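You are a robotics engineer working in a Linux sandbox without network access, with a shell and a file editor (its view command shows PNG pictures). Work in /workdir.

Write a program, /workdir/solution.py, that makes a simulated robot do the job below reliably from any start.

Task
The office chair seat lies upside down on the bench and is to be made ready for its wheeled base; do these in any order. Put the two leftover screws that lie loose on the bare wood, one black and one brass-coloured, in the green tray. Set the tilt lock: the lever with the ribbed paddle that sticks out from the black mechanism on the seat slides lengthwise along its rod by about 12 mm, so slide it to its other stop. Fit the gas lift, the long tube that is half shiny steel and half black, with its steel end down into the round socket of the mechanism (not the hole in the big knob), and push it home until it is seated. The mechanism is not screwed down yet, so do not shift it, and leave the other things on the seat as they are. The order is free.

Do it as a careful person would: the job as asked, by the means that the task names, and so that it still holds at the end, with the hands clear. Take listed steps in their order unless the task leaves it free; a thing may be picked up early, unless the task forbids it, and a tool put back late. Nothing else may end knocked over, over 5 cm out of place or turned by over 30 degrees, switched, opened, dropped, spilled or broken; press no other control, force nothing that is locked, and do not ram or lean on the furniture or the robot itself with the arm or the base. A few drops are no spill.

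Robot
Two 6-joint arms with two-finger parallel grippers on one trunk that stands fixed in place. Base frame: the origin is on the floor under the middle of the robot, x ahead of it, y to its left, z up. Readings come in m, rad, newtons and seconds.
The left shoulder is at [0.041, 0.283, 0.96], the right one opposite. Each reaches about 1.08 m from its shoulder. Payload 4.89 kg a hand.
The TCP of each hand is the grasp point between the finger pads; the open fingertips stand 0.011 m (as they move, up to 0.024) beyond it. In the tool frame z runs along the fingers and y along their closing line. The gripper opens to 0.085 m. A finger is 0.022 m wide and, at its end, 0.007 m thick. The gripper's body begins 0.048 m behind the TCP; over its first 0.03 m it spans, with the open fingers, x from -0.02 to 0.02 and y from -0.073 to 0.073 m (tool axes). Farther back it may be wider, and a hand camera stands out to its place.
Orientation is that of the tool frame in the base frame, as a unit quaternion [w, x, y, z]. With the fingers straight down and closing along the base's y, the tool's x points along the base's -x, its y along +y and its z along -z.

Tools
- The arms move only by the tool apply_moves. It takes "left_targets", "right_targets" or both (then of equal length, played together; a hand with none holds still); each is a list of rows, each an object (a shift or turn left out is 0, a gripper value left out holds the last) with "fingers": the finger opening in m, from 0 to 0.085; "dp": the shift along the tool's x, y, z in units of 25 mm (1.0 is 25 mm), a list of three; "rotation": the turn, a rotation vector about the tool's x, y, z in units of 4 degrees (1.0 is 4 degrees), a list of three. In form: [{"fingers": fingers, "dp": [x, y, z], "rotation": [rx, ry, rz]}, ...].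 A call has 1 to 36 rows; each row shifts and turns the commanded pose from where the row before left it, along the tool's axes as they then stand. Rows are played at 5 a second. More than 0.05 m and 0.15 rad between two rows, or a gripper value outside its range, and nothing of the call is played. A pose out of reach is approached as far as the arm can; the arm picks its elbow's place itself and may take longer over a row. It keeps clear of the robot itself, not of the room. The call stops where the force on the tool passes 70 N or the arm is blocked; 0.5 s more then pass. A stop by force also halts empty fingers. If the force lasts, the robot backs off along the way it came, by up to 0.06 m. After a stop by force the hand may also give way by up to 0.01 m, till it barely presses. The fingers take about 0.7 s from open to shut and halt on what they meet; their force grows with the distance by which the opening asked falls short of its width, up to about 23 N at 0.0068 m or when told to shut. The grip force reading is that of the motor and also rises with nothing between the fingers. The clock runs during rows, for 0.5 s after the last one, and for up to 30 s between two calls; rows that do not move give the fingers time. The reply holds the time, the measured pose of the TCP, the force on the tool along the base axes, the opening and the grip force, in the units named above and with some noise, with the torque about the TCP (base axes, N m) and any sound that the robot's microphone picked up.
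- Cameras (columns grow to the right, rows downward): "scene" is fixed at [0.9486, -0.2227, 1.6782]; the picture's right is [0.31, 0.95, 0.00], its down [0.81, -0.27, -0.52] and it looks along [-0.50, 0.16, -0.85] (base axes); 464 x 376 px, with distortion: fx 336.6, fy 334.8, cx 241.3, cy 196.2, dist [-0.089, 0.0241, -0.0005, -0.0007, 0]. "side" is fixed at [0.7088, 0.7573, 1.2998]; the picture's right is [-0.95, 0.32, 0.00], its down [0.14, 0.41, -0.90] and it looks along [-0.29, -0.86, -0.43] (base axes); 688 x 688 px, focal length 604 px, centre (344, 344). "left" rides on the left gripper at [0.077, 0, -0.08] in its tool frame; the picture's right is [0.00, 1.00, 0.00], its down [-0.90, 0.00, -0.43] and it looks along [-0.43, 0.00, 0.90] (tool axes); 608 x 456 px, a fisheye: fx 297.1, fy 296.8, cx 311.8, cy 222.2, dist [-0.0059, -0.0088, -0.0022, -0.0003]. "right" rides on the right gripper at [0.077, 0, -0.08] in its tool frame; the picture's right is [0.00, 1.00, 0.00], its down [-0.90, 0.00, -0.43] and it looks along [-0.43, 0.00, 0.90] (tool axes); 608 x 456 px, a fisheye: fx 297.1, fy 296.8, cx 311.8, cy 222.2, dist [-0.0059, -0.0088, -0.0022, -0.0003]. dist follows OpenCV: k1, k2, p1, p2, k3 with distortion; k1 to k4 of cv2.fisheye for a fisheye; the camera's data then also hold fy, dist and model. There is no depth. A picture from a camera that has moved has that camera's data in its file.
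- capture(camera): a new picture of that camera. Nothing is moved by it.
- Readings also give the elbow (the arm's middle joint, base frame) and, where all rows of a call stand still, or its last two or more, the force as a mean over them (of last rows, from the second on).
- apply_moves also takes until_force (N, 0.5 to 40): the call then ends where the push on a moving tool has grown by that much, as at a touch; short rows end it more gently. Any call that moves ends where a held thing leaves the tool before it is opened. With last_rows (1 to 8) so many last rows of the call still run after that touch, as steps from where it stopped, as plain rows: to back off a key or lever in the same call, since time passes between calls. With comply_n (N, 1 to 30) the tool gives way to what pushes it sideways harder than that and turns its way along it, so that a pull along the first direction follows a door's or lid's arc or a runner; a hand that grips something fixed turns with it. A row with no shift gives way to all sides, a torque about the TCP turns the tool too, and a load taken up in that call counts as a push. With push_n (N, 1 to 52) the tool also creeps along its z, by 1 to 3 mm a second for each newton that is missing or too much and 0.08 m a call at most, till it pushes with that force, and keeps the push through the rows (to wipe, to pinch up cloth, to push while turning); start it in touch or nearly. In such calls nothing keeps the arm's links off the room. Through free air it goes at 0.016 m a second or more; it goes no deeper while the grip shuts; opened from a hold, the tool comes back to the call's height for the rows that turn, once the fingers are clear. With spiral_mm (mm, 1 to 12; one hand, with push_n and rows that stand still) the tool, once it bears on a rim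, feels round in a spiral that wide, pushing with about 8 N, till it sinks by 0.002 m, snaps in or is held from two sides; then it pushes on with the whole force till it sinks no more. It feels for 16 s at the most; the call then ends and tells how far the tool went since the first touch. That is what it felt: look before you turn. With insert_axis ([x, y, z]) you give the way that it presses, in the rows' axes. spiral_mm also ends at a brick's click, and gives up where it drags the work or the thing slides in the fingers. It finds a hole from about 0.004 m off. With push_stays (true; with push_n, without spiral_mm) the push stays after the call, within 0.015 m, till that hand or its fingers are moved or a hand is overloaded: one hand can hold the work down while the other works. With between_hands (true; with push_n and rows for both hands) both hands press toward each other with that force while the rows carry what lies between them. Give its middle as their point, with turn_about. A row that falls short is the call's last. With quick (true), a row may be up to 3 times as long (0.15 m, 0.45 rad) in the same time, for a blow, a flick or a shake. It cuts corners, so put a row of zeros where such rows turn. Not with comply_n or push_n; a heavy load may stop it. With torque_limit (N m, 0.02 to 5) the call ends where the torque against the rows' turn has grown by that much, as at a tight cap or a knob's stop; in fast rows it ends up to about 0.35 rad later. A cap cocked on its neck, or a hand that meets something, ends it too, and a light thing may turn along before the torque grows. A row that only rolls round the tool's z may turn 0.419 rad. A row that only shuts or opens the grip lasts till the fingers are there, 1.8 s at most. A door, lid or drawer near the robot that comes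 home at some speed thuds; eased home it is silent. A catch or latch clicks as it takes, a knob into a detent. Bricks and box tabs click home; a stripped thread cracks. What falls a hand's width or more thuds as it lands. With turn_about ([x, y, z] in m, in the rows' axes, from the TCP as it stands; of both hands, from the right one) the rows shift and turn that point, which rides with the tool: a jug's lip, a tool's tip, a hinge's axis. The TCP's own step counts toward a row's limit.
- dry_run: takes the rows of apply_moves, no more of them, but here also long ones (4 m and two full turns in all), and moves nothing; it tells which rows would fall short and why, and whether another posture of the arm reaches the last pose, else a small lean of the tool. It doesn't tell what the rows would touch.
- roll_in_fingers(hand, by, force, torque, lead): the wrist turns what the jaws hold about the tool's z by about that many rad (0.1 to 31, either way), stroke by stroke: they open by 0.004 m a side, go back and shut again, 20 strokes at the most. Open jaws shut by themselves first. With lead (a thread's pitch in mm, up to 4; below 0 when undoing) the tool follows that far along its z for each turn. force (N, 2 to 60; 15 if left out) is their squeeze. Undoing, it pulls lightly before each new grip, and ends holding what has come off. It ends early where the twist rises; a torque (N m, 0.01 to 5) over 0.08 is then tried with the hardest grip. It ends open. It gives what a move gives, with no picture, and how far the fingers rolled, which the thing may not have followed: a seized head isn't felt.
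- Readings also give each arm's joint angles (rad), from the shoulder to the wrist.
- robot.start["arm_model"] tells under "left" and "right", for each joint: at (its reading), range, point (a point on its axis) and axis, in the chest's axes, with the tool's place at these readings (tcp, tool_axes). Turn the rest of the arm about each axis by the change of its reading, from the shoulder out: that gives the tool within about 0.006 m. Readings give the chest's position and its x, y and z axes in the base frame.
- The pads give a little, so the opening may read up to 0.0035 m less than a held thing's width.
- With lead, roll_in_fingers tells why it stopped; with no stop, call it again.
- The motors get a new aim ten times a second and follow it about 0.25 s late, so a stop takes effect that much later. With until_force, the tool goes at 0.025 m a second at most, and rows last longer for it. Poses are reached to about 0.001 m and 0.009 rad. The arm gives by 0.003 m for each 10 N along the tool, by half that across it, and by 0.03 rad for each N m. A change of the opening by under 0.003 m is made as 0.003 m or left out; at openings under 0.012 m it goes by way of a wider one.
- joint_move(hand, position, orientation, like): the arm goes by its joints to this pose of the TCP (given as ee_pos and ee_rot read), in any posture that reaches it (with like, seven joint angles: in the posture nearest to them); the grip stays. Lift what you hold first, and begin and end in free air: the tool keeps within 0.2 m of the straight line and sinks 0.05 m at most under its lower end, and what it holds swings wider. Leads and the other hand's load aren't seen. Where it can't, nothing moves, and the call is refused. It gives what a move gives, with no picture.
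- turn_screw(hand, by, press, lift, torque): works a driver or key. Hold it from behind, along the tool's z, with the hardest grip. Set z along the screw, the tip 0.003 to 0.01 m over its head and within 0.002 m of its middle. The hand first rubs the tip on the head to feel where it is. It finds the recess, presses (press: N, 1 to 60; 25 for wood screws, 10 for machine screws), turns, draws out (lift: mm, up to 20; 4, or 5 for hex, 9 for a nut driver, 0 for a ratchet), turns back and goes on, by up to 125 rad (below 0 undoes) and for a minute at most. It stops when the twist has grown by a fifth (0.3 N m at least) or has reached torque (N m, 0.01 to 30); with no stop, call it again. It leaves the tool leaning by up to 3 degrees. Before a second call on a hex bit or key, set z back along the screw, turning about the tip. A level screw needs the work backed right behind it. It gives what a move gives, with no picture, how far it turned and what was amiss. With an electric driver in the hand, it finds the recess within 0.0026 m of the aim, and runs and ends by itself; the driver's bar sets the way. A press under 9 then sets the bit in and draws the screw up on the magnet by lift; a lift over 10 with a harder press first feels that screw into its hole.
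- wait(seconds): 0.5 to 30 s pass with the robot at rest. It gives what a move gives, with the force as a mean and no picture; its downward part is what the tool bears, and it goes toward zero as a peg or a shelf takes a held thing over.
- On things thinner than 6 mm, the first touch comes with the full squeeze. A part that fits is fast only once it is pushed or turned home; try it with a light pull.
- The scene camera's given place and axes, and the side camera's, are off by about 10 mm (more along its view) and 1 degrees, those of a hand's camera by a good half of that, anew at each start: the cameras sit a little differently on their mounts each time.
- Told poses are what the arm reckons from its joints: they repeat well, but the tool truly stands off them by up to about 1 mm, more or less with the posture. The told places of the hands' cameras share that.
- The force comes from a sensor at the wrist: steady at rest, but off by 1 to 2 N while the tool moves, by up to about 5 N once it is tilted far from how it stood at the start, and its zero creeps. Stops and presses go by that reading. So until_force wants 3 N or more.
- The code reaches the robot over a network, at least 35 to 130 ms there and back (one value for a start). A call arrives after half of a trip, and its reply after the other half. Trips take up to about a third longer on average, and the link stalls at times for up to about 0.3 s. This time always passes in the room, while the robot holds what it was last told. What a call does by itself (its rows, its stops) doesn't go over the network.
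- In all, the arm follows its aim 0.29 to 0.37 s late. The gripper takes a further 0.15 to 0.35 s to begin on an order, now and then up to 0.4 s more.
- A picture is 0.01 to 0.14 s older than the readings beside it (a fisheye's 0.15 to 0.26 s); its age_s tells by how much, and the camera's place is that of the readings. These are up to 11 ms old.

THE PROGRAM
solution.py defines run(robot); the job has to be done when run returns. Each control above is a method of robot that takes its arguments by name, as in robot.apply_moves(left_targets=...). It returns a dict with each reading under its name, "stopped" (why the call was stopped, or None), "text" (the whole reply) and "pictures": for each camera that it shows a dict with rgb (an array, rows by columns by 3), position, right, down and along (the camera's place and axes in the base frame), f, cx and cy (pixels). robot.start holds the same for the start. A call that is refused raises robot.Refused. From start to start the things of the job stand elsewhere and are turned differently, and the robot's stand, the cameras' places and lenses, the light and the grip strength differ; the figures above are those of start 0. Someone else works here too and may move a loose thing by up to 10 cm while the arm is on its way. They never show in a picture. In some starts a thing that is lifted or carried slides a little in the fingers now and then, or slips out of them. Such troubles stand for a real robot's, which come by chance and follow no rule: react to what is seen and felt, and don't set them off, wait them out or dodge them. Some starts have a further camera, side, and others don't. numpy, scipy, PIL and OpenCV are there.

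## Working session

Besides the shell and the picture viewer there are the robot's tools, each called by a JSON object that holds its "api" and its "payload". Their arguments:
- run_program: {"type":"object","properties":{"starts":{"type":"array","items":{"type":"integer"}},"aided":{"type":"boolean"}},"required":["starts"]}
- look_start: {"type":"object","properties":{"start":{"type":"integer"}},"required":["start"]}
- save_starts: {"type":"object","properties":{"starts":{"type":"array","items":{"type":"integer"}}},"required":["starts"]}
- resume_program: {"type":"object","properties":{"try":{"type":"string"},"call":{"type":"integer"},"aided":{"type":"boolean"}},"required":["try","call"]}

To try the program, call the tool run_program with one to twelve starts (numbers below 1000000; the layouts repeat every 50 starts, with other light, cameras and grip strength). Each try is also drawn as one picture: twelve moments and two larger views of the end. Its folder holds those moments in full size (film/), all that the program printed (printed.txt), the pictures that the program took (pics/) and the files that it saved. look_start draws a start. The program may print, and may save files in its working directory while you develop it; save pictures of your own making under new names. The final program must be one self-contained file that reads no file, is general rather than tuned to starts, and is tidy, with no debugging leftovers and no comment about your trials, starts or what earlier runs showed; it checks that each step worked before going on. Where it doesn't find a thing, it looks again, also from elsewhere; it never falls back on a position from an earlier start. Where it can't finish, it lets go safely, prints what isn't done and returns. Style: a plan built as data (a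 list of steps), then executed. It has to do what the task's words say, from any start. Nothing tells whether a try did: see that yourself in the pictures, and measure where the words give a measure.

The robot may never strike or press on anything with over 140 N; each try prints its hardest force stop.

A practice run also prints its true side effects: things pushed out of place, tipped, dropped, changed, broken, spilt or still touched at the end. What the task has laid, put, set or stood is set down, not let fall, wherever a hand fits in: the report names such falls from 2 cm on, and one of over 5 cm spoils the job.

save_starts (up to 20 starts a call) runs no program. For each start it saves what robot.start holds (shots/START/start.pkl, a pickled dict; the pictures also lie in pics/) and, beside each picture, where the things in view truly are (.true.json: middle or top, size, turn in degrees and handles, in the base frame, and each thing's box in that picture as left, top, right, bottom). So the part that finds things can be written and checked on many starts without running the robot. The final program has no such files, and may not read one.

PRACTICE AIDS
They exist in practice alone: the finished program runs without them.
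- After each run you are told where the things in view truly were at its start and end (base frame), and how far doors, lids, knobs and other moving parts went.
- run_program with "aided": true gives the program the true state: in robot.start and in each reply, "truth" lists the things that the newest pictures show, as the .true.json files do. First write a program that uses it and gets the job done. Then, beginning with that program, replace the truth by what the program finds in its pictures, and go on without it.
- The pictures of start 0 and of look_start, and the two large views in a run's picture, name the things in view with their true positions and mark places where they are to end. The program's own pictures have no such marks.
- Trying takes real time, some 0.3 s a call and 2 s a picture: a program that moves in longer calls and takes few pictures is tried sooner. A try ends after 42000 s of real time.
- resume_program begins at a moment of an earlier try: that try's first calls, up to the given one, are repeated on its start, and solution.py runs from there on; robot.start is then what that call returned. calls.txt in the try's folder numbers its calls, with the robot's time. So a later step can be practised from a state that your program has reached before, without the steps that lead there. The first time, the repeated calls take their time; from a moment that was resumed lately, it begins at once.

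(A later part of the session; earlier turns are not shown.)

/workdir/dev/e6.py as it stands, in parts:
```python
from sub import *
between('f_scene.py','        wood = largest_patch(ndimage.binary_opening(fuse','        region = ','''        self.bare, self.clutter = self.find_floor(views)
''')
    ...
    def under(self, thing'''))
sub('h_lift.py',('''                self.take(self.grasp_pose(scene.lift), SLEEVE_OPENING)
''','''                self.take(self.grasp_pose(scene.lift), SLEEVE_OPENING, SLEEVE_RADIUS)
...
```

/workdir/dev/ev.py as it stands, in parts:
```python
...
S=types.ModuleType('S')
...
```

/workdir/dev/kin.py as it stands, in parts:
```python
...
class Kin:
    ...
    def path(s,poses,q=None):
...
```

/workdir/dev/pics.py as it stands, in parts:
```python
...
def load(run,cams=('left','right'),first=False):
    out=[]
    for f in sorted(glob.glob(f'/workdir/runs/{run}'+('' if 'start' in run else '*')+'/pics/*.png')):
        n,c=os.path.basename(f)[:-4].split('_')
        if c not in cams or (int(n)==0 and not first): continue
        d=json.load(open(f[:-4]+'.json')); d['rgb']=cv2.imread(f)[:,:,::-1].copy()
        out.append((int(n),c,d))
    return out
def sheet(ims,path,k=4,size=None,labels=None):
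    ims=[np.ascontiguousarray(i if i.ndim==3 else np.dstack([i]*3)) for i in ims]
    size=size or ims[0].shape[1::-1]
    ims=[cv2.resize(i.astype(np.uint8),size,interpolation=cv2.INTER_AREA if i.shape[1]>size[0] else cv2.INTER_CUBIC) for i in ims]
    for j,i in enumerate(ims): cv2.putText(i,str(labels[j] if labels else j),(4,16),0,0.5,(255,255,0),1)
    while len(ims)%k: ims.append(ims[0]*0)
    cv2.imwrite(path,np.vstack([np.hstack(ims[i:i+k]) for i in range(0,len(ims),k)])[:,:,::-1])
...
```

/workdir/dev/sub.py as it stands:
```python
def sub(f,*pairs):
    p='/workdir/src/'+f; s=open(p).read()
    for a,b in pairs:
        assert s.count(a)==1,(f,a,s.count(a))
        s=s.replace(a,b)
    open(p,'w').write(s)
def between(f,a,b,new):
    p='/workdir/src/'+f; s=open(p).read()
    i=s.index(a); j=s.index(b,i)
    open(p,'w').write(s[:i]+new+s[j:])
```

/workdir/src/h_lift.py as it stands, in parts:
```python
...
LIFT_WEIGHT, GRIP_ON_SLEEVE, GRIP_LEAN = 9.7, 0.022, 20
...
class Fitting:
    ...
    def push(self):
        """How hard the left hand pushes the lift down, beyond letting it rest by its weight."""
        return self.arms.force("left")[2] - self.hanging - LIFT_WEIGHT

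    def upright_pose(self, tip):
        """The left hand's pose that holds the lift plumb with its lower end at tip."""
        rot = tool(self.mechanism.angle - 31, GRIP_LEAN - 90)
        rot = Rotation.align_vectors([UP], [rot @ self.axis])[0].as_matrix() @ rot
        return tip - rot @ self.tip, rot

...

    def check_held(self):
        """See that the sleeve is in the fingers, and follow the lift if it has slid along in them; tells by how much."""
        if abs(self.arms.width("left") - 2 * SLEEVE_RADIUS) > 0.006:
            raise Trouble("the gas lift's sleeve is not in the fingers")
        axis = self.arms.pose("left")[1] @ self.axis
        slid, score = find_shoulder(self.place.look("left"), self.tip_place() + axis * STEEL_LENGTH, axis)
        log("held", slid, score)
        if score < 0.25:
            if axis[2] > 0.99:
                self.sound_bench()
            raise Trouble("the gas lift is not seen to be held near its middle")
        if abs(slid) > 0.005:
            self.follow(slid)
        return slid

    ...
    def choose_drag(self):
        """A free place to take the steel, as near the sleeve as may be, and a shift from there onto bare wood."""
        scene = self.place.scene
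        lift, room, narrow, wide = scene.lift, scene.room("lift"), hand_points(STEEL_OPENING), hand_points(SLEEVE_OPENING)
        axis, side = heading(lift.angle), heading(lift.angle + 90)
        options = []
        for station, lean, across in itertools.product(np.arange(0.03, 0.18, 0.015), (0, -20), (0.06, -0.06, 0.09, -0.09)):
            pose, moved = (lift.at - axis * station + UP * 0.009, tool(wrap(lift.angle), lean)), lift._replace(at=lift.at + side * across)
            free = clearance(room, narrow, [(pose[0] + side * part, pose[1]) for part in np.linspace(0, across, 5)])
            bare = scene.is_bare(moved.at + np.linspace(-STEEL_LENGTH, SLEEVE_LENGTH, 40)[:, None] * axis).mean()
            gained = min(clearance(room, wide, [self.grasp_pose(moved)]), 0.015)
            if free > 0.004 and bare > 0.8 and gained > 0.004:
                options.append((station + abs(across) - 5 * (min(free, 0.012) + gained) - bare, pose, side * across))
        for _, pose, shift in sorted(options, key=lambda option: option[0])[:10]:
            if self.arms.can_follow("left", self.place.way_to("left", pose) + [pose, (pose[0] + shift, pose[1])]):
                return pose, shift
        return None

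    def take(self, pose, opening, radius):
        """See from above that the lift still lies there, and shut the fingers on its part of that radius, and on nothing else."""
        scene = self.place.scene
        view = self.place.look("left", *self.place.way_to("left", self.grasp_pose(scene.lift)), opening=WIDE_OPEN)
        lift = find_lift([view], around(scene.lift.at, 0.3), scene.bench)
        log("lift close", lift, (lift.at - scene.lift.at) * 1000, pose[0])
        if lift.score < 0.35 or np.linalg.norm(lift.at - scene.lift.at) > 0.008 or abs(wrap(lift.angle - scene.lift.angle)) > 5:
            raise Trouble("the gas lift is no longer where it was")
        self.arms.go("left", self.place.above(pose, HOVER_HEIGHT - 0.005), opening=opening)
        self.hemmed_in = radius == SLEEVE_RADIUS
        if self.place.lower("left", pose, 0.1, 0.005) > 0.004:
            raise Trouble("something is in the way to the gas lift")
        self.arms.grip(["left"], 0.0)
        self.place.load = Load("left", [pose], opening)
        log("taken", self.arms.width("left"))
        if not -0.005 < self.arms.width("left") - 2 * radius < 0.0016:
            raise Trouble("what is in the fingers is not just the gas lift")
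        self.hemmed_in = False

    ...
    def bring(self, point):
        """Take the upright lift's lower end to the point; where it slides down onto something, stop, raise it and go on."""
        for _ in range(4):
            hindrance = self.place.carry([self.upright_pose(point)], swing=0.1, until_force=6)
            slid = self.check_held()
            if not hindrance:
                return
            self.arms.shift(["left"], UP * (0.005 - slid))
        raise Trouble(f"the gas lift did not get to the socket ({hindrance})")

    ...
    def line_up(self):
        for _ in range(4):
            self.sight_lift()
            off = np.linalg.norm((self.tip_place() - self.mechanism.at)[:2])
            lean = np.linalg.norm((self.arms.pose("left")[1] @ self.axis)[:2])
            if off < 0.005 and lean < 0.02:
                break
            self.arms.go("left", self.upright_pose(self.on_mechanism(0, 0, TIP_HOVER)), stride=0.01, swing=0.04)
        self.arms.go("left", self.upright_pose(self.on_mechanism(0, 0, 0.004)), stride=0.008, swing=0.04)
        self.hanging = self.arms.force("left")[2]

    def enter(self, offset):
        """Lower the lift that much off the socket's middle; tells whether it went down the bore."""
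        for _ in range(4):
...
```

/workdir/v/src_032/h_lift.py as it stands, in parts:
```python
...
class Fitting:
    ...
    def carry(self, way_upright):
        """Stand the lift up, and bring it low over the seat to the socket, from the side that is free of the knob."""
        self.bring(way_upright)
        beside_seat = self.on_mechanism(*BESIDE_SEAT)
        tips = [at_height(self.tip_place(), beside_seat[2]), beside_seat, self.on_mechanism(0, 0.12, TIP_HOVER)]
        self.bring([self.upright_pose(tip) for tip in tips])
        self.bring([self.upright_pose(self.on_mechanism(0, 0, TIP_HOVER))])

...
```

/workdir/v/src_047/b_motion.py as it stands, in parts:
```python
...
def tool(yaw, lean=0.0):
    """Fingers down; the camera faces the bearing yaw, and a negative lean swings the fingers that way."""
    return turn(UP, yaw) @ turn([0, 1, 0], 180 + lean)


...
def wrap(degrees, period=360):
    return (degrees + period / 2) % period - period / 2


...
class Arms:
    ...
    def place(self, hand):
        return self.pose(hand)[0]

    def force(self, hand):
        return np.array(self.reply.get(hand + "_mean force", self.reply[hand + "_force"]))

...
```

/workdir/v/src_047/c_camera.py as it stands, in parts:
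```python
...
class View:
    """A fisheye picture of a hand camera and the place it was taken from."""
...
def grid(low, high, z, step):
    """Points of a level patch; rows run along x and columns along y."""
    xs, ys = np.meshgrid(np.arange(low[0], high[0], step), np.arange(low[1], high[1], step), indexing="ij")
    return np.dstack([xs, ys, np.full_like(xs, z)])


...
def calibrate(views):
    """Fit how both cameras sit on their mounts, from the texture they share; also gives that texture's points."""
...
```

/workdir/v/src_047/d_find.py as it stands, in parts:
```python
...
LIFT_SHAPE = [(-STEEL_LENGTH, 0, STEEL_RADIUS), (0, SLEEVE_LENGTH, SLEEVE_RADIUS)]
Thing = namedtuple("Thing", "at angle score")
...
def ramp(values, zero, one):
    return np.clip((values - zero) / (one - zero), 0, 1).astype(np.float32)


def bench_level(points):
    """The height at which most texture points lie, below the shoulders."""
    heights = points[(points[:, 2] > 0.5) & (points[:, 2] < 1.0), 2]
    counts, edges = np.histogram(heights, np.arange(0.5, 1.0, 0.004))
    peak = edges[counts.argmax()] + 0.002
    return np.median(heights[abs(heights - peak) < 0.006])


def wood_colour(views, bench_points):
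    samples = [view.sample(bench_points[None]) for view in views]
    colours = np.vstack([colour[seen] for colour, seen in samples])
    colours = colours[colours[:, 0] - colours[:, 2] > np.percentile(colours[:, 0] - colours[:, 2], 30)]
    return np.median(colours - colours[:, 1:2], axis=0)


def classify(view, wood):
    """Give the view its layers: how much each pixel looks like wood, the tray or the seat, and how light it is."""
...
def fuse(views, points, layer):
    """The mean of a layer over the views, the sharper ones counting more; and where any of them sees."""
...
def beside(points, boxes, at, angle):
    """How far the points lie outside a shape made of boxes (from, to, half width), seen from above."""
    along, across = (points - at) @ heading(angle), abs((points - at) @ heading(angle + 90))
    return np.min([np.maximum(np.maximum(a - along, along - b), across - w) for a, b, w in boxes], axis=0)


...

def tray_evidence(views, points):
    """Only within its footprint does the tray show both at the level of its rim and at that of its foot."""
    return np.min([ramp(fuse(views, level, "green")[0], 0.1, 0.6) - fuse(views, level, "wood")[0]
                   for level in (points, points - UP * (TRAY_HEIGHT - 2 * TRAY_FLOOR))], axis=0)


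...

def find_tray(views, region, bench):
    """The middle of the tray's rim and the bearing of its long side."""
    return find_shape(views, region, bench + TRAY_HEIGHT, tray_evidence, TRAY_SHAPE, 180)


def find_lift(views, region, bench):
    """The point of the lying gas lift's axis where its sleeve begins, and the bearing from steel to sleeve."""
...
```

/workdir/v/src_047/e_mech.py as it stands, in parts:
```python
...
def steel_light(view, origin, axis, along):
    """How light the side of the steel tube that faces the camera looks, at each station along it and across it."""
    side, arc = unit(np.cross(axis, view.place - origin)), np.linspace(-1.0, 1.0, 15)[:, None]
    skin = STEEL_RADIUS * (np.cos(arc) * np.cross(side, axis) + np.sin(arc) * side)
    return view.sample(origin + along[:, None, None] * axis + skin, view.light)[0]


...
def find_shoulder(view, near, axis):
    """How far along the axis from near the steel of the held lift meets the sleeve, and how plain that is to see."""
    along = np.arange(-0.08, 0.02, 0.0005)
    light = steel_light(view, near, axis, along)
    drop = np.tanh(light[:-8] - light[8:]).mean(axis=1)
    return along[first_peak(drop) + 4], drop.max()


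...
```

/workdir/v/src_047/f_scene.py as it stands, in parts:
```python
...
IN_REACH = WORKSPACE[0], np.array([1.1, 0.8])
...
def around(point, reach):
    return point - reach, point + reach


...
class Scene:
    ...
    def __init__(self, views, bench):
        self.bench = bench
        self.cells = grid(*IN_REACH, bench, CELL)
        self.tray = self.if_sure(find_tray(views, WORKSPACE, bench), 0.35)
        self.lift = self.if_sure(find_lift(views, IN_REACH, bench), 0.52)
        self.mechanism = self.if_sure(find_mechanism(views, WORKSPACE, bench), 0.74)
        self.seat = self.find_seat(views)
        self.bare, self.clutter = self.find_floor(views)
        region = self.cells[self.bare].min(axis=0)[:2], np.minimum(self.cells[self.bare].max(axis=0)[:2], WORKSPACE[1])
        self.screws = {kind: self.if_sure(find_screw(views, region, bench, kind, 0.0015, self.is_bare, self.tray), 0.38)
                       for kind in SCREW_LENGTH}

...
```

View /workdir/v/a.png

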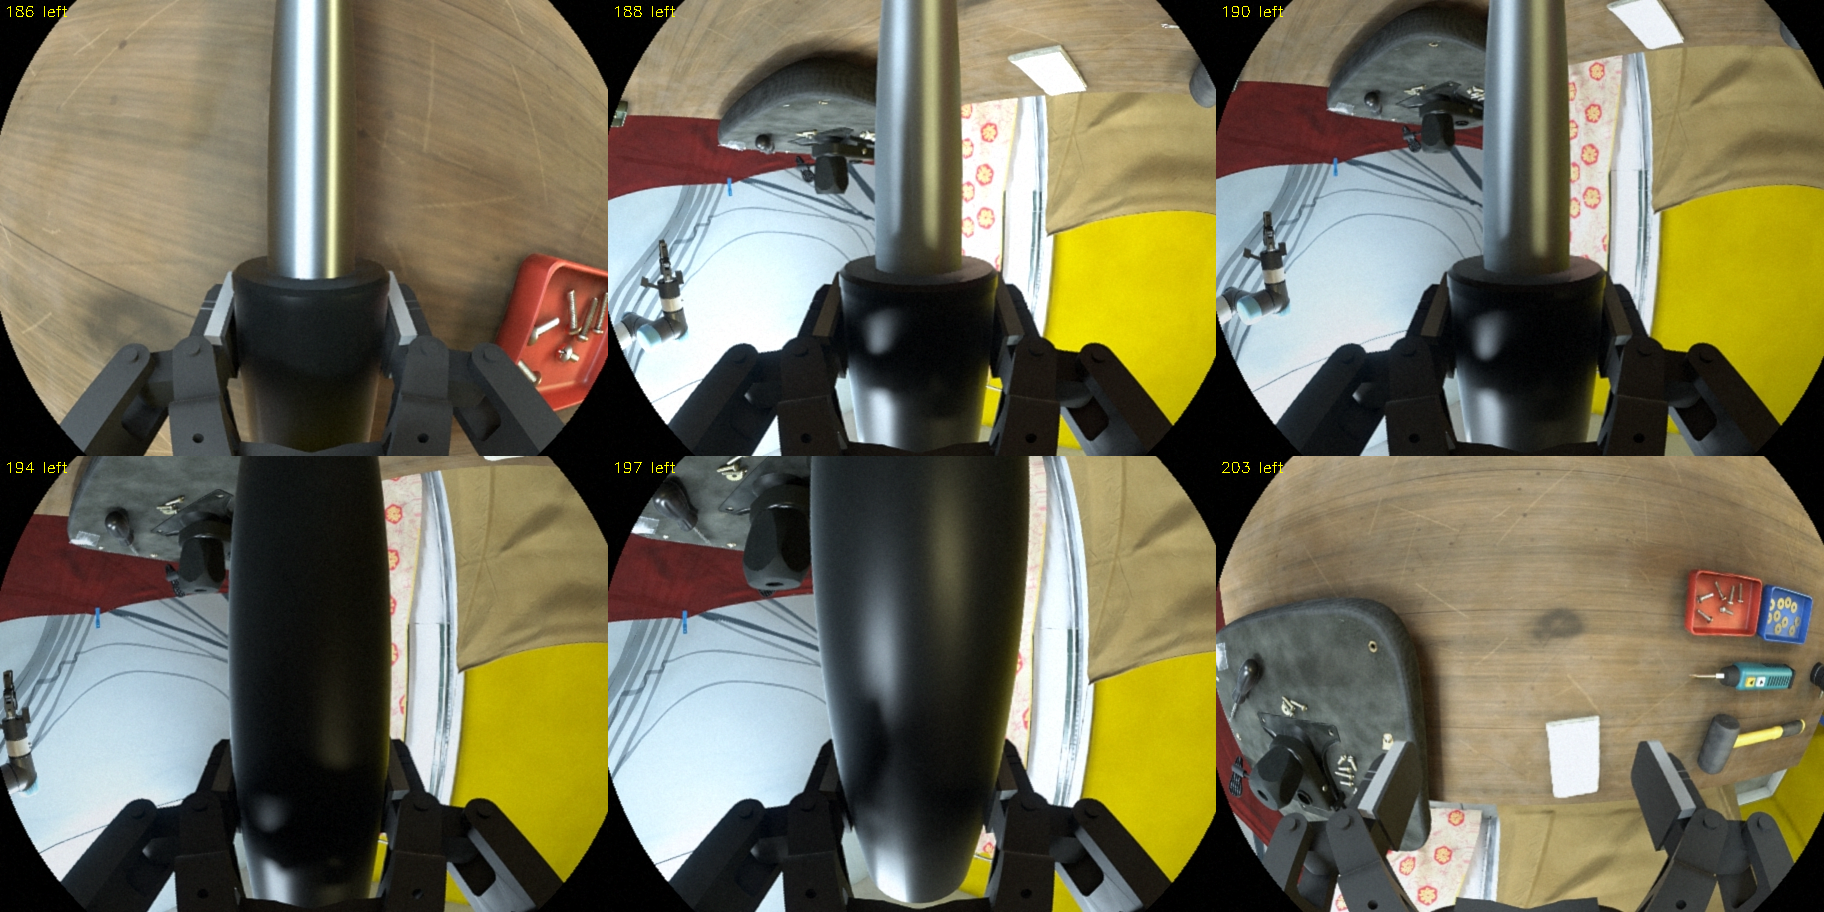

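```bash
cd /workdir && sed -n 55,112p src/e_mech.py; cat runs/0[3-4]*/log.txt | grep "^held" | awk '{print $3}' | sort -n | awk '{a[NR]=$1} END{print NR; for(i=1;i<=25;i++) printf "%s ",a[i]; print ""; print a[int(NR/4)],a[int(NR/2)],a[NR]}'; grep -n "class View" -A62 src/c_camera.py
```

```text
def find_socket(view, near):
    """The middle of the socket's rim as one close view shows it."""
    points = grid(near - 0.03, near + 0.03, near[2], FINE)
    score = hole_score([view], points, SOCKET_RADIUS, 0.0012, 0.8)
    peak = np.unravel_index(score.argmax(), score.shape)
    return Thing(points[peak], 0.0, score[peak])


def edge_strip(view, origin, axis, along, reach):
    """In a strip that faces the camera: its sideways direction, the edges that run along the axis, and those across it."""
    side = unit(np.cross(axis, view.place - origin))
    colour, seen = view.sample(origin + along[:, None, None] * axis + np.arange(-reach, reach, FINE)[:, None] * side)
    seen = cv2.erode(seen.astype(np.uint8), np.ones((5, 15)))
    lengthwise = np.gradient(cv2.GaussianBlur(colour, (0, 0), 2.0), FINE, axis=1)
    crosswise = np.gradient(cv2.GaussianBlur(colour, (0, 0), 3.0), along, axis=0)
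    return side, *(np.tanh(np.linalg.norm(rise, axis=2) / full) * seen for rise, full in ((lengthwise, 400), (crosswise, 150)))


def sight_rod(view, origin, axis, parts, reach, most_slope):
    """How a plain round rod of parts (from, to, radius) lies across the view: its offset at the origin and its slope."""
    along = np.arange(parts[0][0], parts[-1][1], 0.001)
    side, *layers = edge_strip(view, origin, axis, along, reach)
    distance = np.linalg.norm(np.cross(axis, view.place - origin))
    best = Sighting(side, 0.0, 0.0, -1.0)
    for slope in np.arange(-most_slope, most_slope, 0.002):
        straight = [shifted(layer, (0, slope * along[0] / FINE), slope * 0.001 / FINE) for layer in layers]
        score = 0
        for start, end, radius in parts:
            edges, marks = (layer[(along >= start) & (along < end)].mean(axis=0, keepdims=True) for layer in straight)
            cells = radius / np.sqrt(1 - (radius / distance) ** 2) / FINE
            flanks = np.sqrt(shifted(edges, (0, cells)) * shifted(edges, (0, -cells)))
            score += (flanks - 2 * cv2.blur(marks, (int(cells) * 2 - 5, 1)))[0] / len(parts)
        if score.max() > best.score:
            best = Sighting(side, score.argmax() * FINE - reach, slope, score.max())
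    return best


def steel_light(view, origin, axis, along):
    """How light the side of the steel tube that faces the camera looks, at each station along it and across it."""
    side, arc = unit(np.cross(axis, view.place - origin)), np.linspace(-1.0, 1.0, 15)[:, None]
    skin = STEEL_RADIUS * (np.cos(arc) * np.cross(side, axis) + np.sin(arc) * side)
    return view.sample(origin + along[:, None, None] * axis + skin, view.light)[0]


def first_peak(profile):
    start = np.argmax(profile >= 0.5 * profile.max())
    return start + profile[start:start + 13].argmax()


def find_shoulder(view, near, axis):
    """How far along the axis from near the steel of the held lift meets the sleeve, and how plain that is to see."""
    along = np.arange(-0.08, 0.02, 0.0005)
    light = steel_light(view, near, axis, along)
    drop = np.tanh(light[:-8] - light[8:]).mean(axis=1)
    return along[first_peak(drop) + 4], drop.max()


357
0.07779 0.1297 0.1315 0.4109 0.4227 0.4306 0.4312 0.4344 0.435 0.4352 0.4435 0.4439 0.4444 0.4445 0.452 0.4526 0.456 0.4645 0.4669 0.4686 0.471 0.4721 0.4721 0.474 0.4754 
0.7029 0.7817 0.9168
30:class View:
31-    """A fisheye picture of a hand camera and the place it was taken from."""
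32-
33-    def __init__(self, picture, hand, opening, mount):
34-        self.hand = hand
35-        self.rgb = np.ascontiguousarray(picture["rgb"])
36-        self.told_place = np.array(picture["position"], float)
37-        self.told_axes = Rotation.from_matrix(np.column_stack([picture[k] for k in ("right", "down", "along")])).as_matrix()
38-        self.focal = np.array([picture["f"], picture.get("fy", picture["f"])], float)
39-        self.centre = np.array([picture["cx"], picture["cy"]], float)
40-        self.lens = np.append(np.array(picture.get("dist", np.zeros(4)), float)[::-1], 1.0)
41-        self.opening = opening
42-        self.set_mount(mount)
43-        self.clear = self.find_clear()
44-        self.log = np.log(self.rgb.astype(np.float32) + 6)
45-
46-    def set_mount(self, mount):
47-        self.place = self.told_place + self.told_axes @ mount[:3]
48-        self.axes = self.told_axes @ Rotation.from_rotvec(mount[3:]).as_matrix()
49-
50-    def find_clear(self):
51-        """The pixels that show neither the rim of the lens nor the own gripper."""
52-        rows, cols = np.indices(self.rgb.shape[:2])
53-        clear = (np.hypot(cols - self.centre[0], rows - self.centre[1]) < 0.99 * self.focal[0]).astype(np.uint8)
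54-        in_camera = np.array([[0, 1, 0], np.cross(CAMERA_LOOKS, [0, 1, 0]), CAMERA_LOOKS])
55-        for part in gripper_parts(self.opening):
56-            points = self.told_place + (outline(part) - CAMERA_IN_TOOL) @ in_camera.T @ self.told_axes.T
57-            cv2.fillConvexPoly(clear, cv2.convexHull(self.project(points).astype(np.int32)), 0)
58-        return cv2.erode(clear, np.ones((9, 9), np.uint8), borderValue=0)
59-
60-    def project(self, points):
61-        local = (points - self.place) @ self.axes
62-        radius = np.hypot(local[..., 0], local[..., 1]) + 1e-9
63-        angle = np.minimum(np.arctan2(radius, local[..., 2]), 1.4)
64-        return local[..., :2] * (angle * np.polyval(self.lens, angle ** 2) / radius)[..., None] * self.focal + self.centre
65-
66-    def own_rays(self, pixels):
67-        flat = (pixels - self.centre) / self.focal
68-        radius = np.hypot(flat[..., 0], flat[..., 1]) + 1e-9
69-        angle = radius
70-        for _ in range(5):
71-            angle = radius / np.polyval(self.lens, angle ** 2)
72-        return np.concatenate([flat * (np.sin(angle) / radius)[..., None], np.cos(angle)[..., None]], -1)
73-
74-    def sample(self, points, layer=None):
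75-        """The layer (log colour by default) at points of shape (rows, columns, 3), and where that is in sight."""
76-        pixels = self.project(points).astype(np.float32)
77-        values = cv2.remap(self.log if layer is None else layer, pixels, None, cv2.INTER_LINEAR)
78-        return values, cv2.remap(self.clear, pixels, None, cv2.INTER_NEAREST) > 0
79-
80-
81-def grid(low, high, z, step):
82-    """Points of a level patch; rows run along x and columns along y."""
83-    xs, ys = np.meshgrid(np.arange(low[0], high[0], step), np.arange(low[1], high[1], step), indexing="ij")
84-    return np.dstack([xs, ys, np.full_like(xs, z)])
85-
86-
87-def matched_rays(views):
88-    """For each pair of views, the rays of the texture points that both show."""
89-    found = []
90-    for view in views:
91-        grey = cv2.createCLAHE(3.0, (6, 6)).apply(cv2.cvtColor(view.rgb, cv2.COLOR_RGB2GRAY))
92-        keys, looks = cv2.SIFT_create(1500, contrastThreshold=0.015).detectAndCompute(grey, view.clear)
```

```bash
cd /workdir && nproc && cat > dev/h1.py <<'EOF'
"""shoulder finder on every left picture that shows the held lift"""
from ev import *
import json
ax=S.tool(0,20).T@np.array([1.,0,0])
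inc=np.array([[0,1,0],np.cross(S.CAMERA_LOOKS,[0,1,0]),S.CAMERA_LOOKS])
def cases():
    f='/workdir/v/held.pkl'
    if os.path.exists(f): return pickle.load(open(f,'rb'))
    out=[]
    for r in sorted(glob.glob('/workdir/runs/04[05679]_start*')):
        run=os.path.basename(r); P=load(run+'');
        nums={n:c for n,c,d in P}
        for n,c,d in P:
            if c!='left': continue
            A=np.column_stack([d[k] for k in ('right','down','along')]); R=A@inc
            tcp=np.array(d['position'])-R@S.CAMERA_IN_TOOL
            up=(R@ax)[2]
            if up>0.98 or (abs(up)<0.03 and abs(tcp[2]-0.775)<0.006): out.append((run,n,d,tcp,R))
    pickle.dump(out,open(f,'wb')); return out
def views():
    for run,n,d,tcp,R in cases():
        v=S.View(d,'left',0.05,np.zeros(6)); S.classify(v,np.array([0.25,0,-0.35]))
        yield run,n,v,tcp-R@ax*0.022,R@ax
if __name__=='__main__':
    rows=[(run,n,*S.find_shoulder(v,near,a),a[2]>0.5) for run,n,v,near,a in views()]
    print(len(rows),'lying min',min(r[3] for r in rows if not r[4]))
    for r in rows:
        if abs(r[2])>0.02 or r[3]<0.42: print(r[0],r[1],round(r[2],4),round(float(r[3]),2),r[4])
EOF
dev/py dev/h1.py
cat > dev/l1.py <<'EOF'
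"""cache fused maps of all surveys"""
from ev import *
from multiprocessing import Pool
def firsts(run):
    P=[(n,c) for n,c,d in [(int(os.path.basename(f)[:3]),os.path.basename(f)[4:-4],0) for f in sorted(glob.glob(f'/workdir/runs/{run}/pics/*.png'))] if n>0]
    N=12 if run<'041' else 16; out=[]; i=0
    while i+N<=len(P):
        if all(P[i+k][1]==('left','right')[k%2] for k in range(N)) and all(P[i+k+1][0]==P[i+k][0]+1 for k in range(0,N,2)): out.append((run,P[i][0],N)); i+=N
        else: i+=1
    return out
def work(a):
    run,first,N=a; f=f'/workdir/v/maps/{run}_{first}.pkl'
    if os.path.exists(f): return
    cv2.setNumThreads(1)
    P=[p for p in load(run) if p[0]>=first]
    V=[S.View(d,c,0.085,np.zeros(6)) for _,c,d in P[:N]]
    m,pts=S.calibrate(V); b=S.bench_level(pts); bp=pts[abs(pts[:,2]-b)<0.003]
    W={h:S.wood_colour([v for v in V if v.hand==h],bp) for h in S.HANDS}
    for v in V: S.classify(v,W[v.hand])
    g=S.grid(*S.IN_REACH,b+S.SLEEVE_RADIUS,0.004)
    wood,seen=S.fuse(V,g,'wood')
    pickle.dump(dict(run=run,first=first,N=N,m=m,W=W,b=b,g=g,wood=wood,seen=seen,light=S.fuse(V,g,'light')[0],old=tuple(S.find_lift(V,S.IN_REACH,b))),open(f,'wb'))
if __name__=='__main__':
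    os.makedirs('/workdir/v/maps',exist_ok=True)
    J=[j for r in sorted(glob.glob('/workdir/runs/04[0-9]_start*')) for j in firsts(os.path.basename(r))]
    J=[j for j in J if not (j[0] in('049_start4907','049_start4211') and j[1]>260)]
    print(len(J))
    with Pool(4) as p: p.map(work,J,1)
EOF
timeout 560 dev/py dev/l1.py; ls v/maps | wc -l
```

```text
2
292 lying min 0.40109873
045_start3339 106 -0.0455 0.07 True
045_start3339 165 0.007 0.4 False
046_start0 61 0.0175 0.16 True
046_start1 237 -0.0485 0.82 True
046_start1 240 -0.049 0.75 True
046_start1 244 -0.0525 0.75 True
046_start1 247 -0.0525 0.74 True
046_start1 249 -0.057 0.76 True
046_start1 251 -0.057 0.77 True
046_start1 257 -0.057 0.76 True
046_start1 263 -0.057 0.76 True
046_start1 272 -0.057 0.73 True
046_start4 55 -0.078 0.05 True
049_start4211 194 0.0145 0.34 True
049_start4211 197 -0.0075 0.23 True
89
89
```

```bash
cd /workdir && cat > dev/h2.py <<'EOF'
from h1 import *
FALSE={('045_start3339',106),('046_start0',61),('046_start4',55),('049_start4211',194),('049_start4211',197)}
T=[]
for run,n,v,near,a in views():
    along=np.arange(-0.09,0.03,0.0005)
    L=S.steel_light(v,near,a,along)
    s,sc=S.find_shoulder(v,near,a)
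    i=int(round((s+0.09)/0.0005))
    steel=L[max(i-44,0):i-4]; sleeve=L[i+4:i+30]
    f1=np.median(steel)-np.median(sleeve); f2=np.percentile(steel,25)-np.median(sleeve); f3=np.median(steel)-np.median(L[i+4:])
    f4=np.median(np.tanh(L[i-4]-L[i+4]))
    row=(float(sc),float(f1),float(f2),float(f3),float(f4),float(np.median(steel)))
    if (run,n) in FALSE: print('F',run,n,round(s,4),np.round(row,2))
    else: T.append(row+(a[2]>0.5,))
T=np.array(T)
for up in (0,1):
    U=T[T[:,-1]==up]; print(up,len(U),'min',U.min(0).round(2),'p5',np.percentile(U,5,axis=0).round(2),'med',np.median(U,0).round(2))
EOF
dev/py dev/h2.py
cat > dev/l2.py <<'EOF'
from ev import *
M=[pickle.load(open(f,'rb')) for f in sorted(glob.glob('/workdir/v/maps/*.pkl'))]
if __name__=='__main__':
    for d in M:
        at,ang,sc=d['old']
        if sc<0.7: print(d['run'],d['first'],at[:2].round(3),round(ang,1),round(float(sc),2))
    sel=[d for d in M if d['old'][2]<0.62][:12]
    sheet([np.clip((d['light'][::-1,::-1]+2.5)*75,0,255) for d in sel],'/workdir/v/a.png',4,(390,300),[d['run'][4:]+' '+str(d['first']) for d in sel])
EOF
dev/py dev/l2.py
```

```text
F 045_start3339 106 -0.0455 [ 0.07  0.13  0.03  0.07  0.06 -1.07]
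F 046_start0 61 0.0175 [ 0.16  0.83  0.62  0.83  0.15 -1.75]
F 046_start4 55 -0.078 [ 0.05  0.04 -0.02  0.08  0.04 -1.63]
F 049_start4211 194 0.0145 [ 0.34  0.66  0.39  0.66  0.29 -1.95]
F 049_start4211 197 -0.0075 [ 0.23  0.6   0.42  0.66  0.16 -1.14]
0 49 min [ 0.4   0.82  0.45  0.99  0.32 -0.23  0.  ] p5 [ 0.44  0.86  0.49  1.01  0.34 -0.12  0.  ] med [0.51 1.01 0.62 1.16 0.5  0.02 0.  ]
1 238 min [ 0.6   0.99  0.7   1.08  0.24 -0.93  1.  ] p5 [ 0.69  1.31  1.03  1.6   0.55 -0.74  1.  ] med [ 0.8   1.74  1.46  1.86  0.81 -0.54  1.  ]
040_start35 137 [0.587 0.542] 11.6 0.64
040_start35 158 [0.588 0.54 ] 10.0 0.57
040_start35 178 [0.588 0.537] 8.4 0.54
040_start35 198 [0.587 0.543] 11.6 0.63
040_start35 217 [0.588 0.54 ] 10.8 0.58
040_start35 237 [0.588 0.537] 8.4 0.53
042_start35 181 [0.587 0.544] 12.4 0.69
042_start35 279 [0.587 0.543] 12.4 0.7
046_start1 149 [0.569 0.211] 5.8 0.6
046_start1 55 [0.561 0.202] 4.2 0.58
049_start4211 101 [0.548 0.457] 13.4 0.69
049_start4211 2 [0.589 0.215] 0.8 0.7
049_start4211 203 [0.969 0.712] 271.6 0.52
049_start4211 245 [0.685 0.58 ] 87.6 0.5
049_start4907 151 [0.669 0.21 ] 1.6 0.49
049_start4907 178 [0.668 0.208] 1.6 0.49
049_start4907 204 [0.669 0.209] 0.8 0.5
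049_start4907 230 [0.669 0.21 ] 1.6 0.48
049_start4907 256 [0.668 0.208] 1.6 0.49
```

View /workdir/v/a.png

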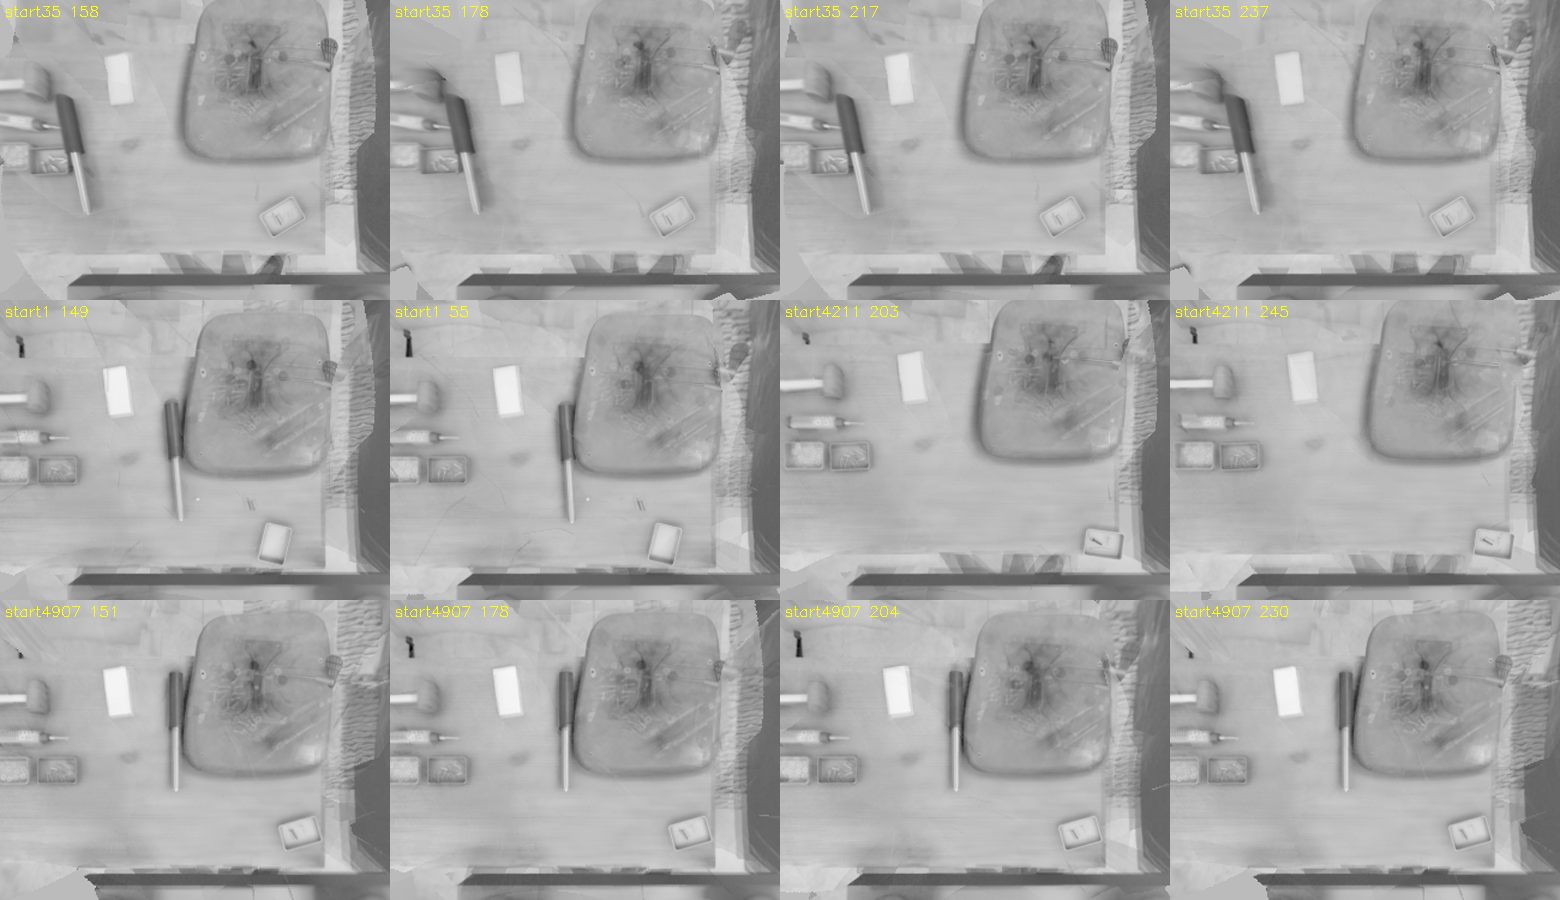

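```bash
cd /workdir && cat > dev/l3.py <<'EOF'
from l2 import *
from scipy import ndimage
step=0.004; band=0.012; half=int((0.203+2*band)*1.1/step)+12
off=np.dstack([*np.mgrid[-half:half+1,-half:half+1]*step,np.zeros((2*half+1,)*2)])
def kern(boxes,a):
    o=S.beside(off,boxes,0,a); i=S.ramp(o,step/2,-step/2); u=S.ramp(o,band+step,band)-i
    return i/i.sum(),u/u.sum()
A=np.arange(0,360,5.)
K=[(kern(S.LIFT_SHAPE,a),kern(S.LIFT_SHAPE[1:],a),kern(S.LIFT_SHAPE[:1],a)) for a in A]
F=lambda e,k: cv2.filter2D(e.astype(np.float32),-1,k.astype(np.float32),borderType=cv2.BORDER_CONSTANT)
R=[]
for d in M:
    e=(1-2*d['wood']*S.ramp(d['light'],-1,-.7))*d['seen']
    dark=2*S.ramp(d['light'],-0.5,-1.1)*d['seen']
    s1=np.array([F(e,(w[0]-w[1])/2) for w,sl,st in K])
    s2=np.array([F(dark,(sl[0]-sl[1])/2) for w,sl,st in K])
    s3=np.array([F(dark,(sl[0]-(sl[1]+st[0])/2)/2) for w,sl,st in K])
    at,ang,sc=d['old']; absent=d['run']=='049_start4211' and d['first']>200
    near=(np.linalg.norm(d['g']-at,axis=2)<0.03)[None]&(abs(S.wrap(A-ang))<11)[:,None,None]
    far=np.broadcast_to(S.beside(d['g'],S.LIFT_SHAPE,at,ang)>0.03,s1.shape) if not absent else np.ones(s1.shape,bool)
    row=[]
    for s in (s1,(s1+s2)/2,(s1+s3)/2,np.minimum(s1,s3)):
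        row+=[s[near].max() if not absent else np.nan,s[far].max(), s[~near].max() if not absent else 0]
    R.append(row)
    if sc<0.7: print(d['run'],d['first'],np.round(row,2))
R=np.array(R)
for k,n in enumerate(('old','ring','ring+steel','min')):
    print(n,'true min',np.nanmin(R[:,3*k]).round(2),'false max',R[:,3*k+1].max().round(2),'least lead',np.nanmin(R[:,3*k]-R[:,3*k+2]).round(2))
EOF
dev/py dev/l3.py
```

```text
040_start35 137 [0.59 0.34 0.55 0.57 0.42 0.49 0.66 0.51 0.58 0.59 0.34 0.55]
040_start35 158 [0.57 0.4  0.5  0.5  0.39 0.4  0.62 0.42 0.53 0.57 0.3  0.5 ]
040_start35 178 [0.52 0.39 0.46 0.46 0.36 0.37 0.57 0.4  0.49 0.52 0.28 0.46]
040_start35 198 [0.59 0.34 0.55 0.57 0.42 0.49 0.66 0.52 0.58 0.59 0.34 0.55]
040_start35 217 [0.58 0.4  0.51 0.51 0.39 0.41 0.63 0.42 0.54 0.58 0.3  0.51]
040_start35 237 [0.51 0.39 0.45 0.46 0.36 0.37 0.57 0.41 0.48 0.51 0.28 0.45]
042_start35 181 [0.61 0.41 0.51 0.56 0.36 0.46 0.63 0.43 0.52 0.61 0.32 0.5 ]
042_start35 279 [0.62 0.41 0.52 0.57 0.36 0.46 0.64 0.43 0.52 0.62 0.32 0.51]
046_start1 149 [0.58 0.43 0.51 0.46 0.41 0.41 0.57 0.43 0.48 0.56 0.28 0.46]
046_start1 55 [0.57 0.43 0.52 0.46 0.42 0.42 0.56 0.44 0.49 0.55 0.27 0.47]
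049_start4211 101 [0.64 0.48 0.55 0.61 0.41 0.5  0.67 0.46 0.57 0.64 0.29 0.55]
049_start4211 2 [0.68 0.5  0.59 0.64 0.41 0.53 0.68 0.45 0.58 0.68 0.31 0.57]
049_start4211 203 [ nan 0.5  0.    nan 0.41 0.    nan 0.45 0.    nan 0.24 0.  ]
049_start4211 245 [ nan 0.5  0.    nan 0.4  0.    nan 0.45 0.    nan 0.22 0.  ]
049_start4907 151 [0.46 0.41 0.41 0.4  0.41 0.41 0.51 0.43 0.43 0.46 0.29 0.4 ]
049_start4907 178 [0.47 0.43 0.43 0.4  0.41 0.41 0.5  0.43 0.43 0.47 0.29 0.41]
049_start4907 204 [0.48 0.43 0.43 0.43 0.42 0.42 0.52 0.44 0.46 0.48 0.29 0.43]
049_start4907 230 [0.45 0.41 0.41 0.4  0.41 0.41 0.5  0.43 0.43 0.45 0.29 0.39]
049_start4907 256 [0.47 0.43 0.43 0.4  0.41 0.41 0.5  0.43 0.43 0.47 0.28 0.42]
old true min 0.45 false max 0.57 least lead 0.04
ring true min 0.4 false max 0.49 least lead -0.02
ring+steel true min 0.5 false max 0.55 least lead 0.06
min true min 0.45 false max 0.44 least lead 0.03
```

```bash
cd /workdir && cat > dev/l4.py <<'EOF'
exec(open('/workdir/dev/l3.py').read().split('R=[]')[0])
R=[];W=[]
for d in M:
    e=(1-2*d['wood']*S.ramp(d['light'],-1,-.7))*d['seen']
    s1=np.array([F(e,(w[0]-w[1])/2) for w,sl,st in K])
    at,ang,sc=d['old']; absent=d['run']=='049_start4211' and d['first']>200
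    near=(np.linalg.norm(d['g']-at,axis=2)<0.03)[None]&(abs(S.wrap(A-ang))<11)[:,None,None]
    body=(S.beside(d['g'],S.LIFT_SHAPE,at,ang)<0.01)*(not absent)
    far=np.array([F(body,w[0]) for w,sl,st in K])<0.05
    row=[]
    for lo,hi in ((-0.5,-1.1),(-0.3,-1.3),(0,-1.5)):
        dark=S.ramp(d['light'],lo,hi)*d['seen']
        s4=np.array([F(dark,sl[0]-st[0]) for w,sl,st in K])
        s=np.minimum(s1,s4)
        t=np.where(near,s1,-1).argmax()
        row+=[s[near].max() if not absent else np.nan,s[far].max(),s4.ravel()[t] if not absent else np.nan,s1.ravel()[t]-s[near].max() if not absent else 0]
    R.append(row)
R=np.array(R)
for k in range(3):
    print(k,'true min',np.nanmin(R[:,4*k]).round(2),'false top',np.sort(R[:,4*k+1])[-5:].round(2),'s4 at true min/med',np.nanmin(R[:,4*k+2]).round(2),np.nanmedian(R[:,4*k+2]).round(2),'changed',(R[:,4*k+3]>0.005).sum())
EOF
dev/py dev/l4.py; grep -n "fit_shape\|find_shape" src/*.py
```

```text
0 true min 0.45 false top [0.29 0.29 0.3  0.31 0.32] s4 at true min/med 0.6 0.75 changed 17
1 true min 0.45 false top [0.29 0.29 0.3  0.31 0.32] s4 at true min/med 0.56 0.66 changed 63
2 true min 0.45 false top [0.31 0.32 0.32 0.32 0.33] s4 at true min/med 0.5 0.57 changed 74
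src/d_find.py:65:def fit_shape(evidence, points, boxes, angles, band=0.012):
src/d_find.py:83:def find_shape(views, region, z, evidence, boxes, period):
src/d_find.py:85:    rough = fit_shape(evidence(views, points), points, boxes, np.arange(0, period, 5.0))
src/d_find.py:88:    return fit_shape(evidence(views, points), points, boxes, rough.angle + np.arange(-4, 4.1, 0.8))
src/d_find.py:104:    return find_shape(views, region, bench + TRAY_HEIGHT, tray_evidence, TRAY_SHAPE, 180)
src/d_find.py:109:    lift = find_shape(views, region, bench + SLEEVE_RADIUS, lift_evidence, LIFT_SHAPE, 360)
src/d_find.py:169:        fit = fit_shape(2 * evidence * allowed(points), points, boxes, angles, band=0.007)
```

```bash
cd /workdir && cat > /tmp/e3.py <<'EOF'
import sys; sys.path.insert(0,'/workdir/dev')
from sub import *
between('d_find.py','def fit_shape(','def tray_evidence(','''def contrast(layer, here, there):
    """At every place, by how much the layer's mean over one weighted patch exceeds that over another."""
    return cv2.filter2D(layer.astype(np.float32), -1, here / here.sum() - there / there.sum(), borderType=cv2.BORDER_CONSTANT)


def fit_shape(evidence, points, boxes, angles, band=0.012, dark=None):
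    """Where the shape best covers the evidence (-1 to 1) and has none around it; given a dark layer, its last box must be the darker."""
    step = points[1, 0, 0] - points[0, 0, 0]
    half = int((np.abs(boxes).max() + 2 * band) * 1.1 / step) + 12
    offsets = np.dstack([*np.mgrid[-half:half + 1, -half:half + 1] * step, np.zeros((2 * half + 1,) * 2)])
    best = Thing(None, 0.0, -1.0)
    for angle in angles:
        outside = beside(offsets, boxes, 0, angle)
        inner = ramp(outside, step / 2, -step / 2)
        score = contrast(evidence, inner, ramp(outside, band + step, band) - inner) / 2
        if dark is not None:
            last = beside(offsets, boxes[-1:], 0, angle) < step / 2
            score *= ramp(contrast(dark, inner * last, inner * ~last), 0.25, 0.5)
        peak = np.unravel_index(score.argmax(), score.shape)
        if score[peak] > best.score:
            best = Thing(points[peak], angle, score[peak])
    return best


def find_shape(views, region, z, evidence, boxes, period, darkness=None):
    def fit(points, angles):
        return fit_shape(evidence(views, points), points, boxes, angles, dark=darkness(views, points) if darkness else None)

    rough = fit(grid(*region, z, 0.004), np.arange(0, period, 5.0))
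    reach = np.abs(boxes).max() + 0.05
    return fit(grid(rough.at - reach, rough.at + reach, z, 0.0015), rough.angle + np.arange(-4, 4.1, 0.8))


''')
sub('d_find.py',
 ('''def find_tray(views''','''def sleeve_darkness(views, points):
    return ramp(fuse(views, points, "light")[0], -0.5, -1.1)


def find_tray(views'''),
 ('lift_evidence, LIFT_SHAPE, 360)','lift_evidence, LIFT_SHAPE, 360, sleeve_darkness)'))
sub('f_scene.py',('find_lift(views, IN_REACH, bench), 0.52)','find_lift(views, IN_REACH, bench), 0.37)'))
sub('h_lift.py',
 ('def check_held(self):','def check_held(self, resting=False):'),
 ('''        if score < 0.25:
            if axis[2] > 0.99:''','''        if score < 0.25 + 0.2 * axis[2] or resting and slid > -0.02:
            if axis[2] > 0.99:'''),
 ('''            hindrance = self.place.carry([self.upright_pose(point)], swing=0.1, until_force=6)
            slid = self.check_held()
''','''            self.hanging = self.arms.force("left")[2]
            hindrance = self.place.carry([self.upright_pose(point)], swing=0.1, until_force=6)
            slid = self.check_held(resting=self.push() > -LIFT_WEIGHT / 2)
'''),
 ('np.arange(0.03, 0.18, 0.015)','np.arange(0.03, 0.19, 0.015)'))
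EOF
python3 /tmp/e3.py && cat > dev/l5.py <<'EOF'
from l2 import *
import sys
# full finder on chosen surveys + close-up checks
for d in M:
    if d['old'][2]>=0.69 and not (d['first']<5 and d['run'].startswith('049')): continue
    P=[p for p in load(d['run']) if p[0]>=d['first']]
    def view(p):
        v=S.View(p[2],p[1],0.085,d['m'][p[1]]); S.classify(v,d['W'][p[1]]); return v
    V=[view(p) for p in P[:d['N']]]
    t=time.time(); L=S.find_lift(V,S.IN_REACH,d['b']); t=time.time()-t
    out=f"{d['run']} {d['first']} old {d['old'][2]:.2f} new {L.score:.2f} moved {np.linalg.norm(L.at-d['old'][0])*1000:.1f} {S.wrap(L.angle-d['old'][1]):.1f} t {t:.1f}"
    for p in P[d['N']:]:
        if p[1]=='left' and abs(p[2]['position'][2]-d['b']-0.246)<0.02 and np.linalg.norm(np.array(p[2]['position'])[:2]-L.at[:2])<0.05 and p[2]['along'][2]<-0.98:
            v=view(p); c=S.find_lift([v],S.around(L.at,0.3),d['b'])
            o=S.find_shape([v],S.around(L.at,0.3),d['b']+0.025,S.lift_evidence,S.LIFT_SHAPE,360)
            out+=f" | close {p[0]} {c.score:.2f} (ungated {o.score:.2f}) off {np.linalg.norm(c.at-L.at)*1000:.1f} {S.wrap(c.angle-L.angle):.1f}"; break
    print(out,flush=True)
EOF
timeout 570 dev/py dev/l5.py
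```

```text
040_start35 137 old 0.64 new 0.65 moved 1.0 0.8 t 1.4
040_start35 158 old 0.57 new 0.58 moved 0.0 0.0 t 1.4
040_start35 178 old 0.54 new 0.56 moved 1.0 0.8 t 1.3
040_start35 198 old 0.63 new 0.65 moved 0.0 0.0 t 1.3
040_start35 217 old 0.58 new 0.59 moved 0.7 0.0 t 1.3
040_start35 237 old 0.53 new 0.55 moved 1.5 0.8 t 1.3
046_start1 149 old 0.60 new 0.60 moved 0.5 0.0 t 1.5 | close 178 0.51 (ungated 0.51) off 1.1 0.0
046_start1 55 old 0.58 new 0.58 moved 0.0 0.0 t 1.5 | close 86 0.49 (ungated 0.49) off 0.7 -0.8
049_start4105 2 old 0.78 new 0.78 moved 0.0 0.0 t 1.5 | close 90 0.63 (ungated 0.63) off 0.5 0.0
049_start4211 101 old 0.69 new 0.69 moved 0.0 0.0 t 1.6 | close 131 0.50 (ungated 0.50) off 1.8 0.0
049_start4211 2 old 0.70 new 0.70 moved 0.5 0.0 t 1.6 | close 87 0.61 (ungated 0.61) off 0.7 0.0
049_start4211 203 old 0.52 new 0.26 moved 827.4 -0.8 t 1.6
049_start4211 245 old 0.50 new 0.23 moved 527.4 -176.0 t 1.6
049_start4316 2 old 0.76 new 0.76 moved 0.0 0.0 t 1.5 | close 90 0.63 (ungated 0.63) off 0.5 -0.8
049_start4423 2 old 0.75 new 0.74 moved 0.0 0.0 t 1.5 | close 93 0.58 (ungated 0.58) off 0.7 0.0
049_start4528 2 old 0.74 new 0.74 moved 0.0 0.0 t 1.5 | close 87 0.65 (ungated 0.65) off 0.5 0.0
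049_start4630 2 old 0.73 new 0.73 moved 0.0 0.0 t 1.5 | close 86 0.57 (ungated 0.57) off 2.0 0.0
049_start4734 2 old 0.74 new 0.74 moved 0.0 0.0 t 1.5 | close 87 0.58 (ungated 0.58) off 1.6 0.0
049_start47 2 old 0.74 new 0.73 moved 0.5 0.0 t 1.5 | close 87 0.60 (ungated 0.60) off 2.0 -0.8
049_start4841 2 old 0.74 new 0.75 moved 0.5 0.0 t 1.4 | close 90 0.62 (ungated 0.62) off 0.5 0.0
049_start48 2 old 0.75 new 0.75 moved 0.0 0.0 t 1.4 | close 86 0.65 (ungated 0.65) off 0.5 0.0
049_start4907 151 old 0.49 new 0.49 moved 0.0 0.0 t 1.5
049_start4907 178 old 0.49 new 0.49 moved 0.0 0.0 t 1.4
049_start4907 2 old 0.74 new 0.74 moved 0.0 0.0 t 1.5 | close 138 0.59 (ungated 0.59) off 0.5 0.0
049_start4907 204 old 0.50 new 0.50 moved 0.0 0.0 t 1.7
049_start4907 230 old 0.48 new 0.48 moved 0.0 0.0 t 1.4
049_start4907 256 old 0.49 new 0.49 moved 0.0 0.0 t 1.4
049_start49 2 old 0.72 new 0.72 moved 0.5 0.0 t 1.4 | close 87 0.56 (ungated 0.56) off 0.5 0.0
```

```bash
cd /workdir && python3 - <<'EOF'
import sys; sys.path.insert(0,'/workdir/dev')
from sub import *
sub('h_lift.py',('if lift.score < 0.35 or','if lift.score < 0.28 or'))
EOF
python3 dev/build.py
```

```text
1480 lines
```

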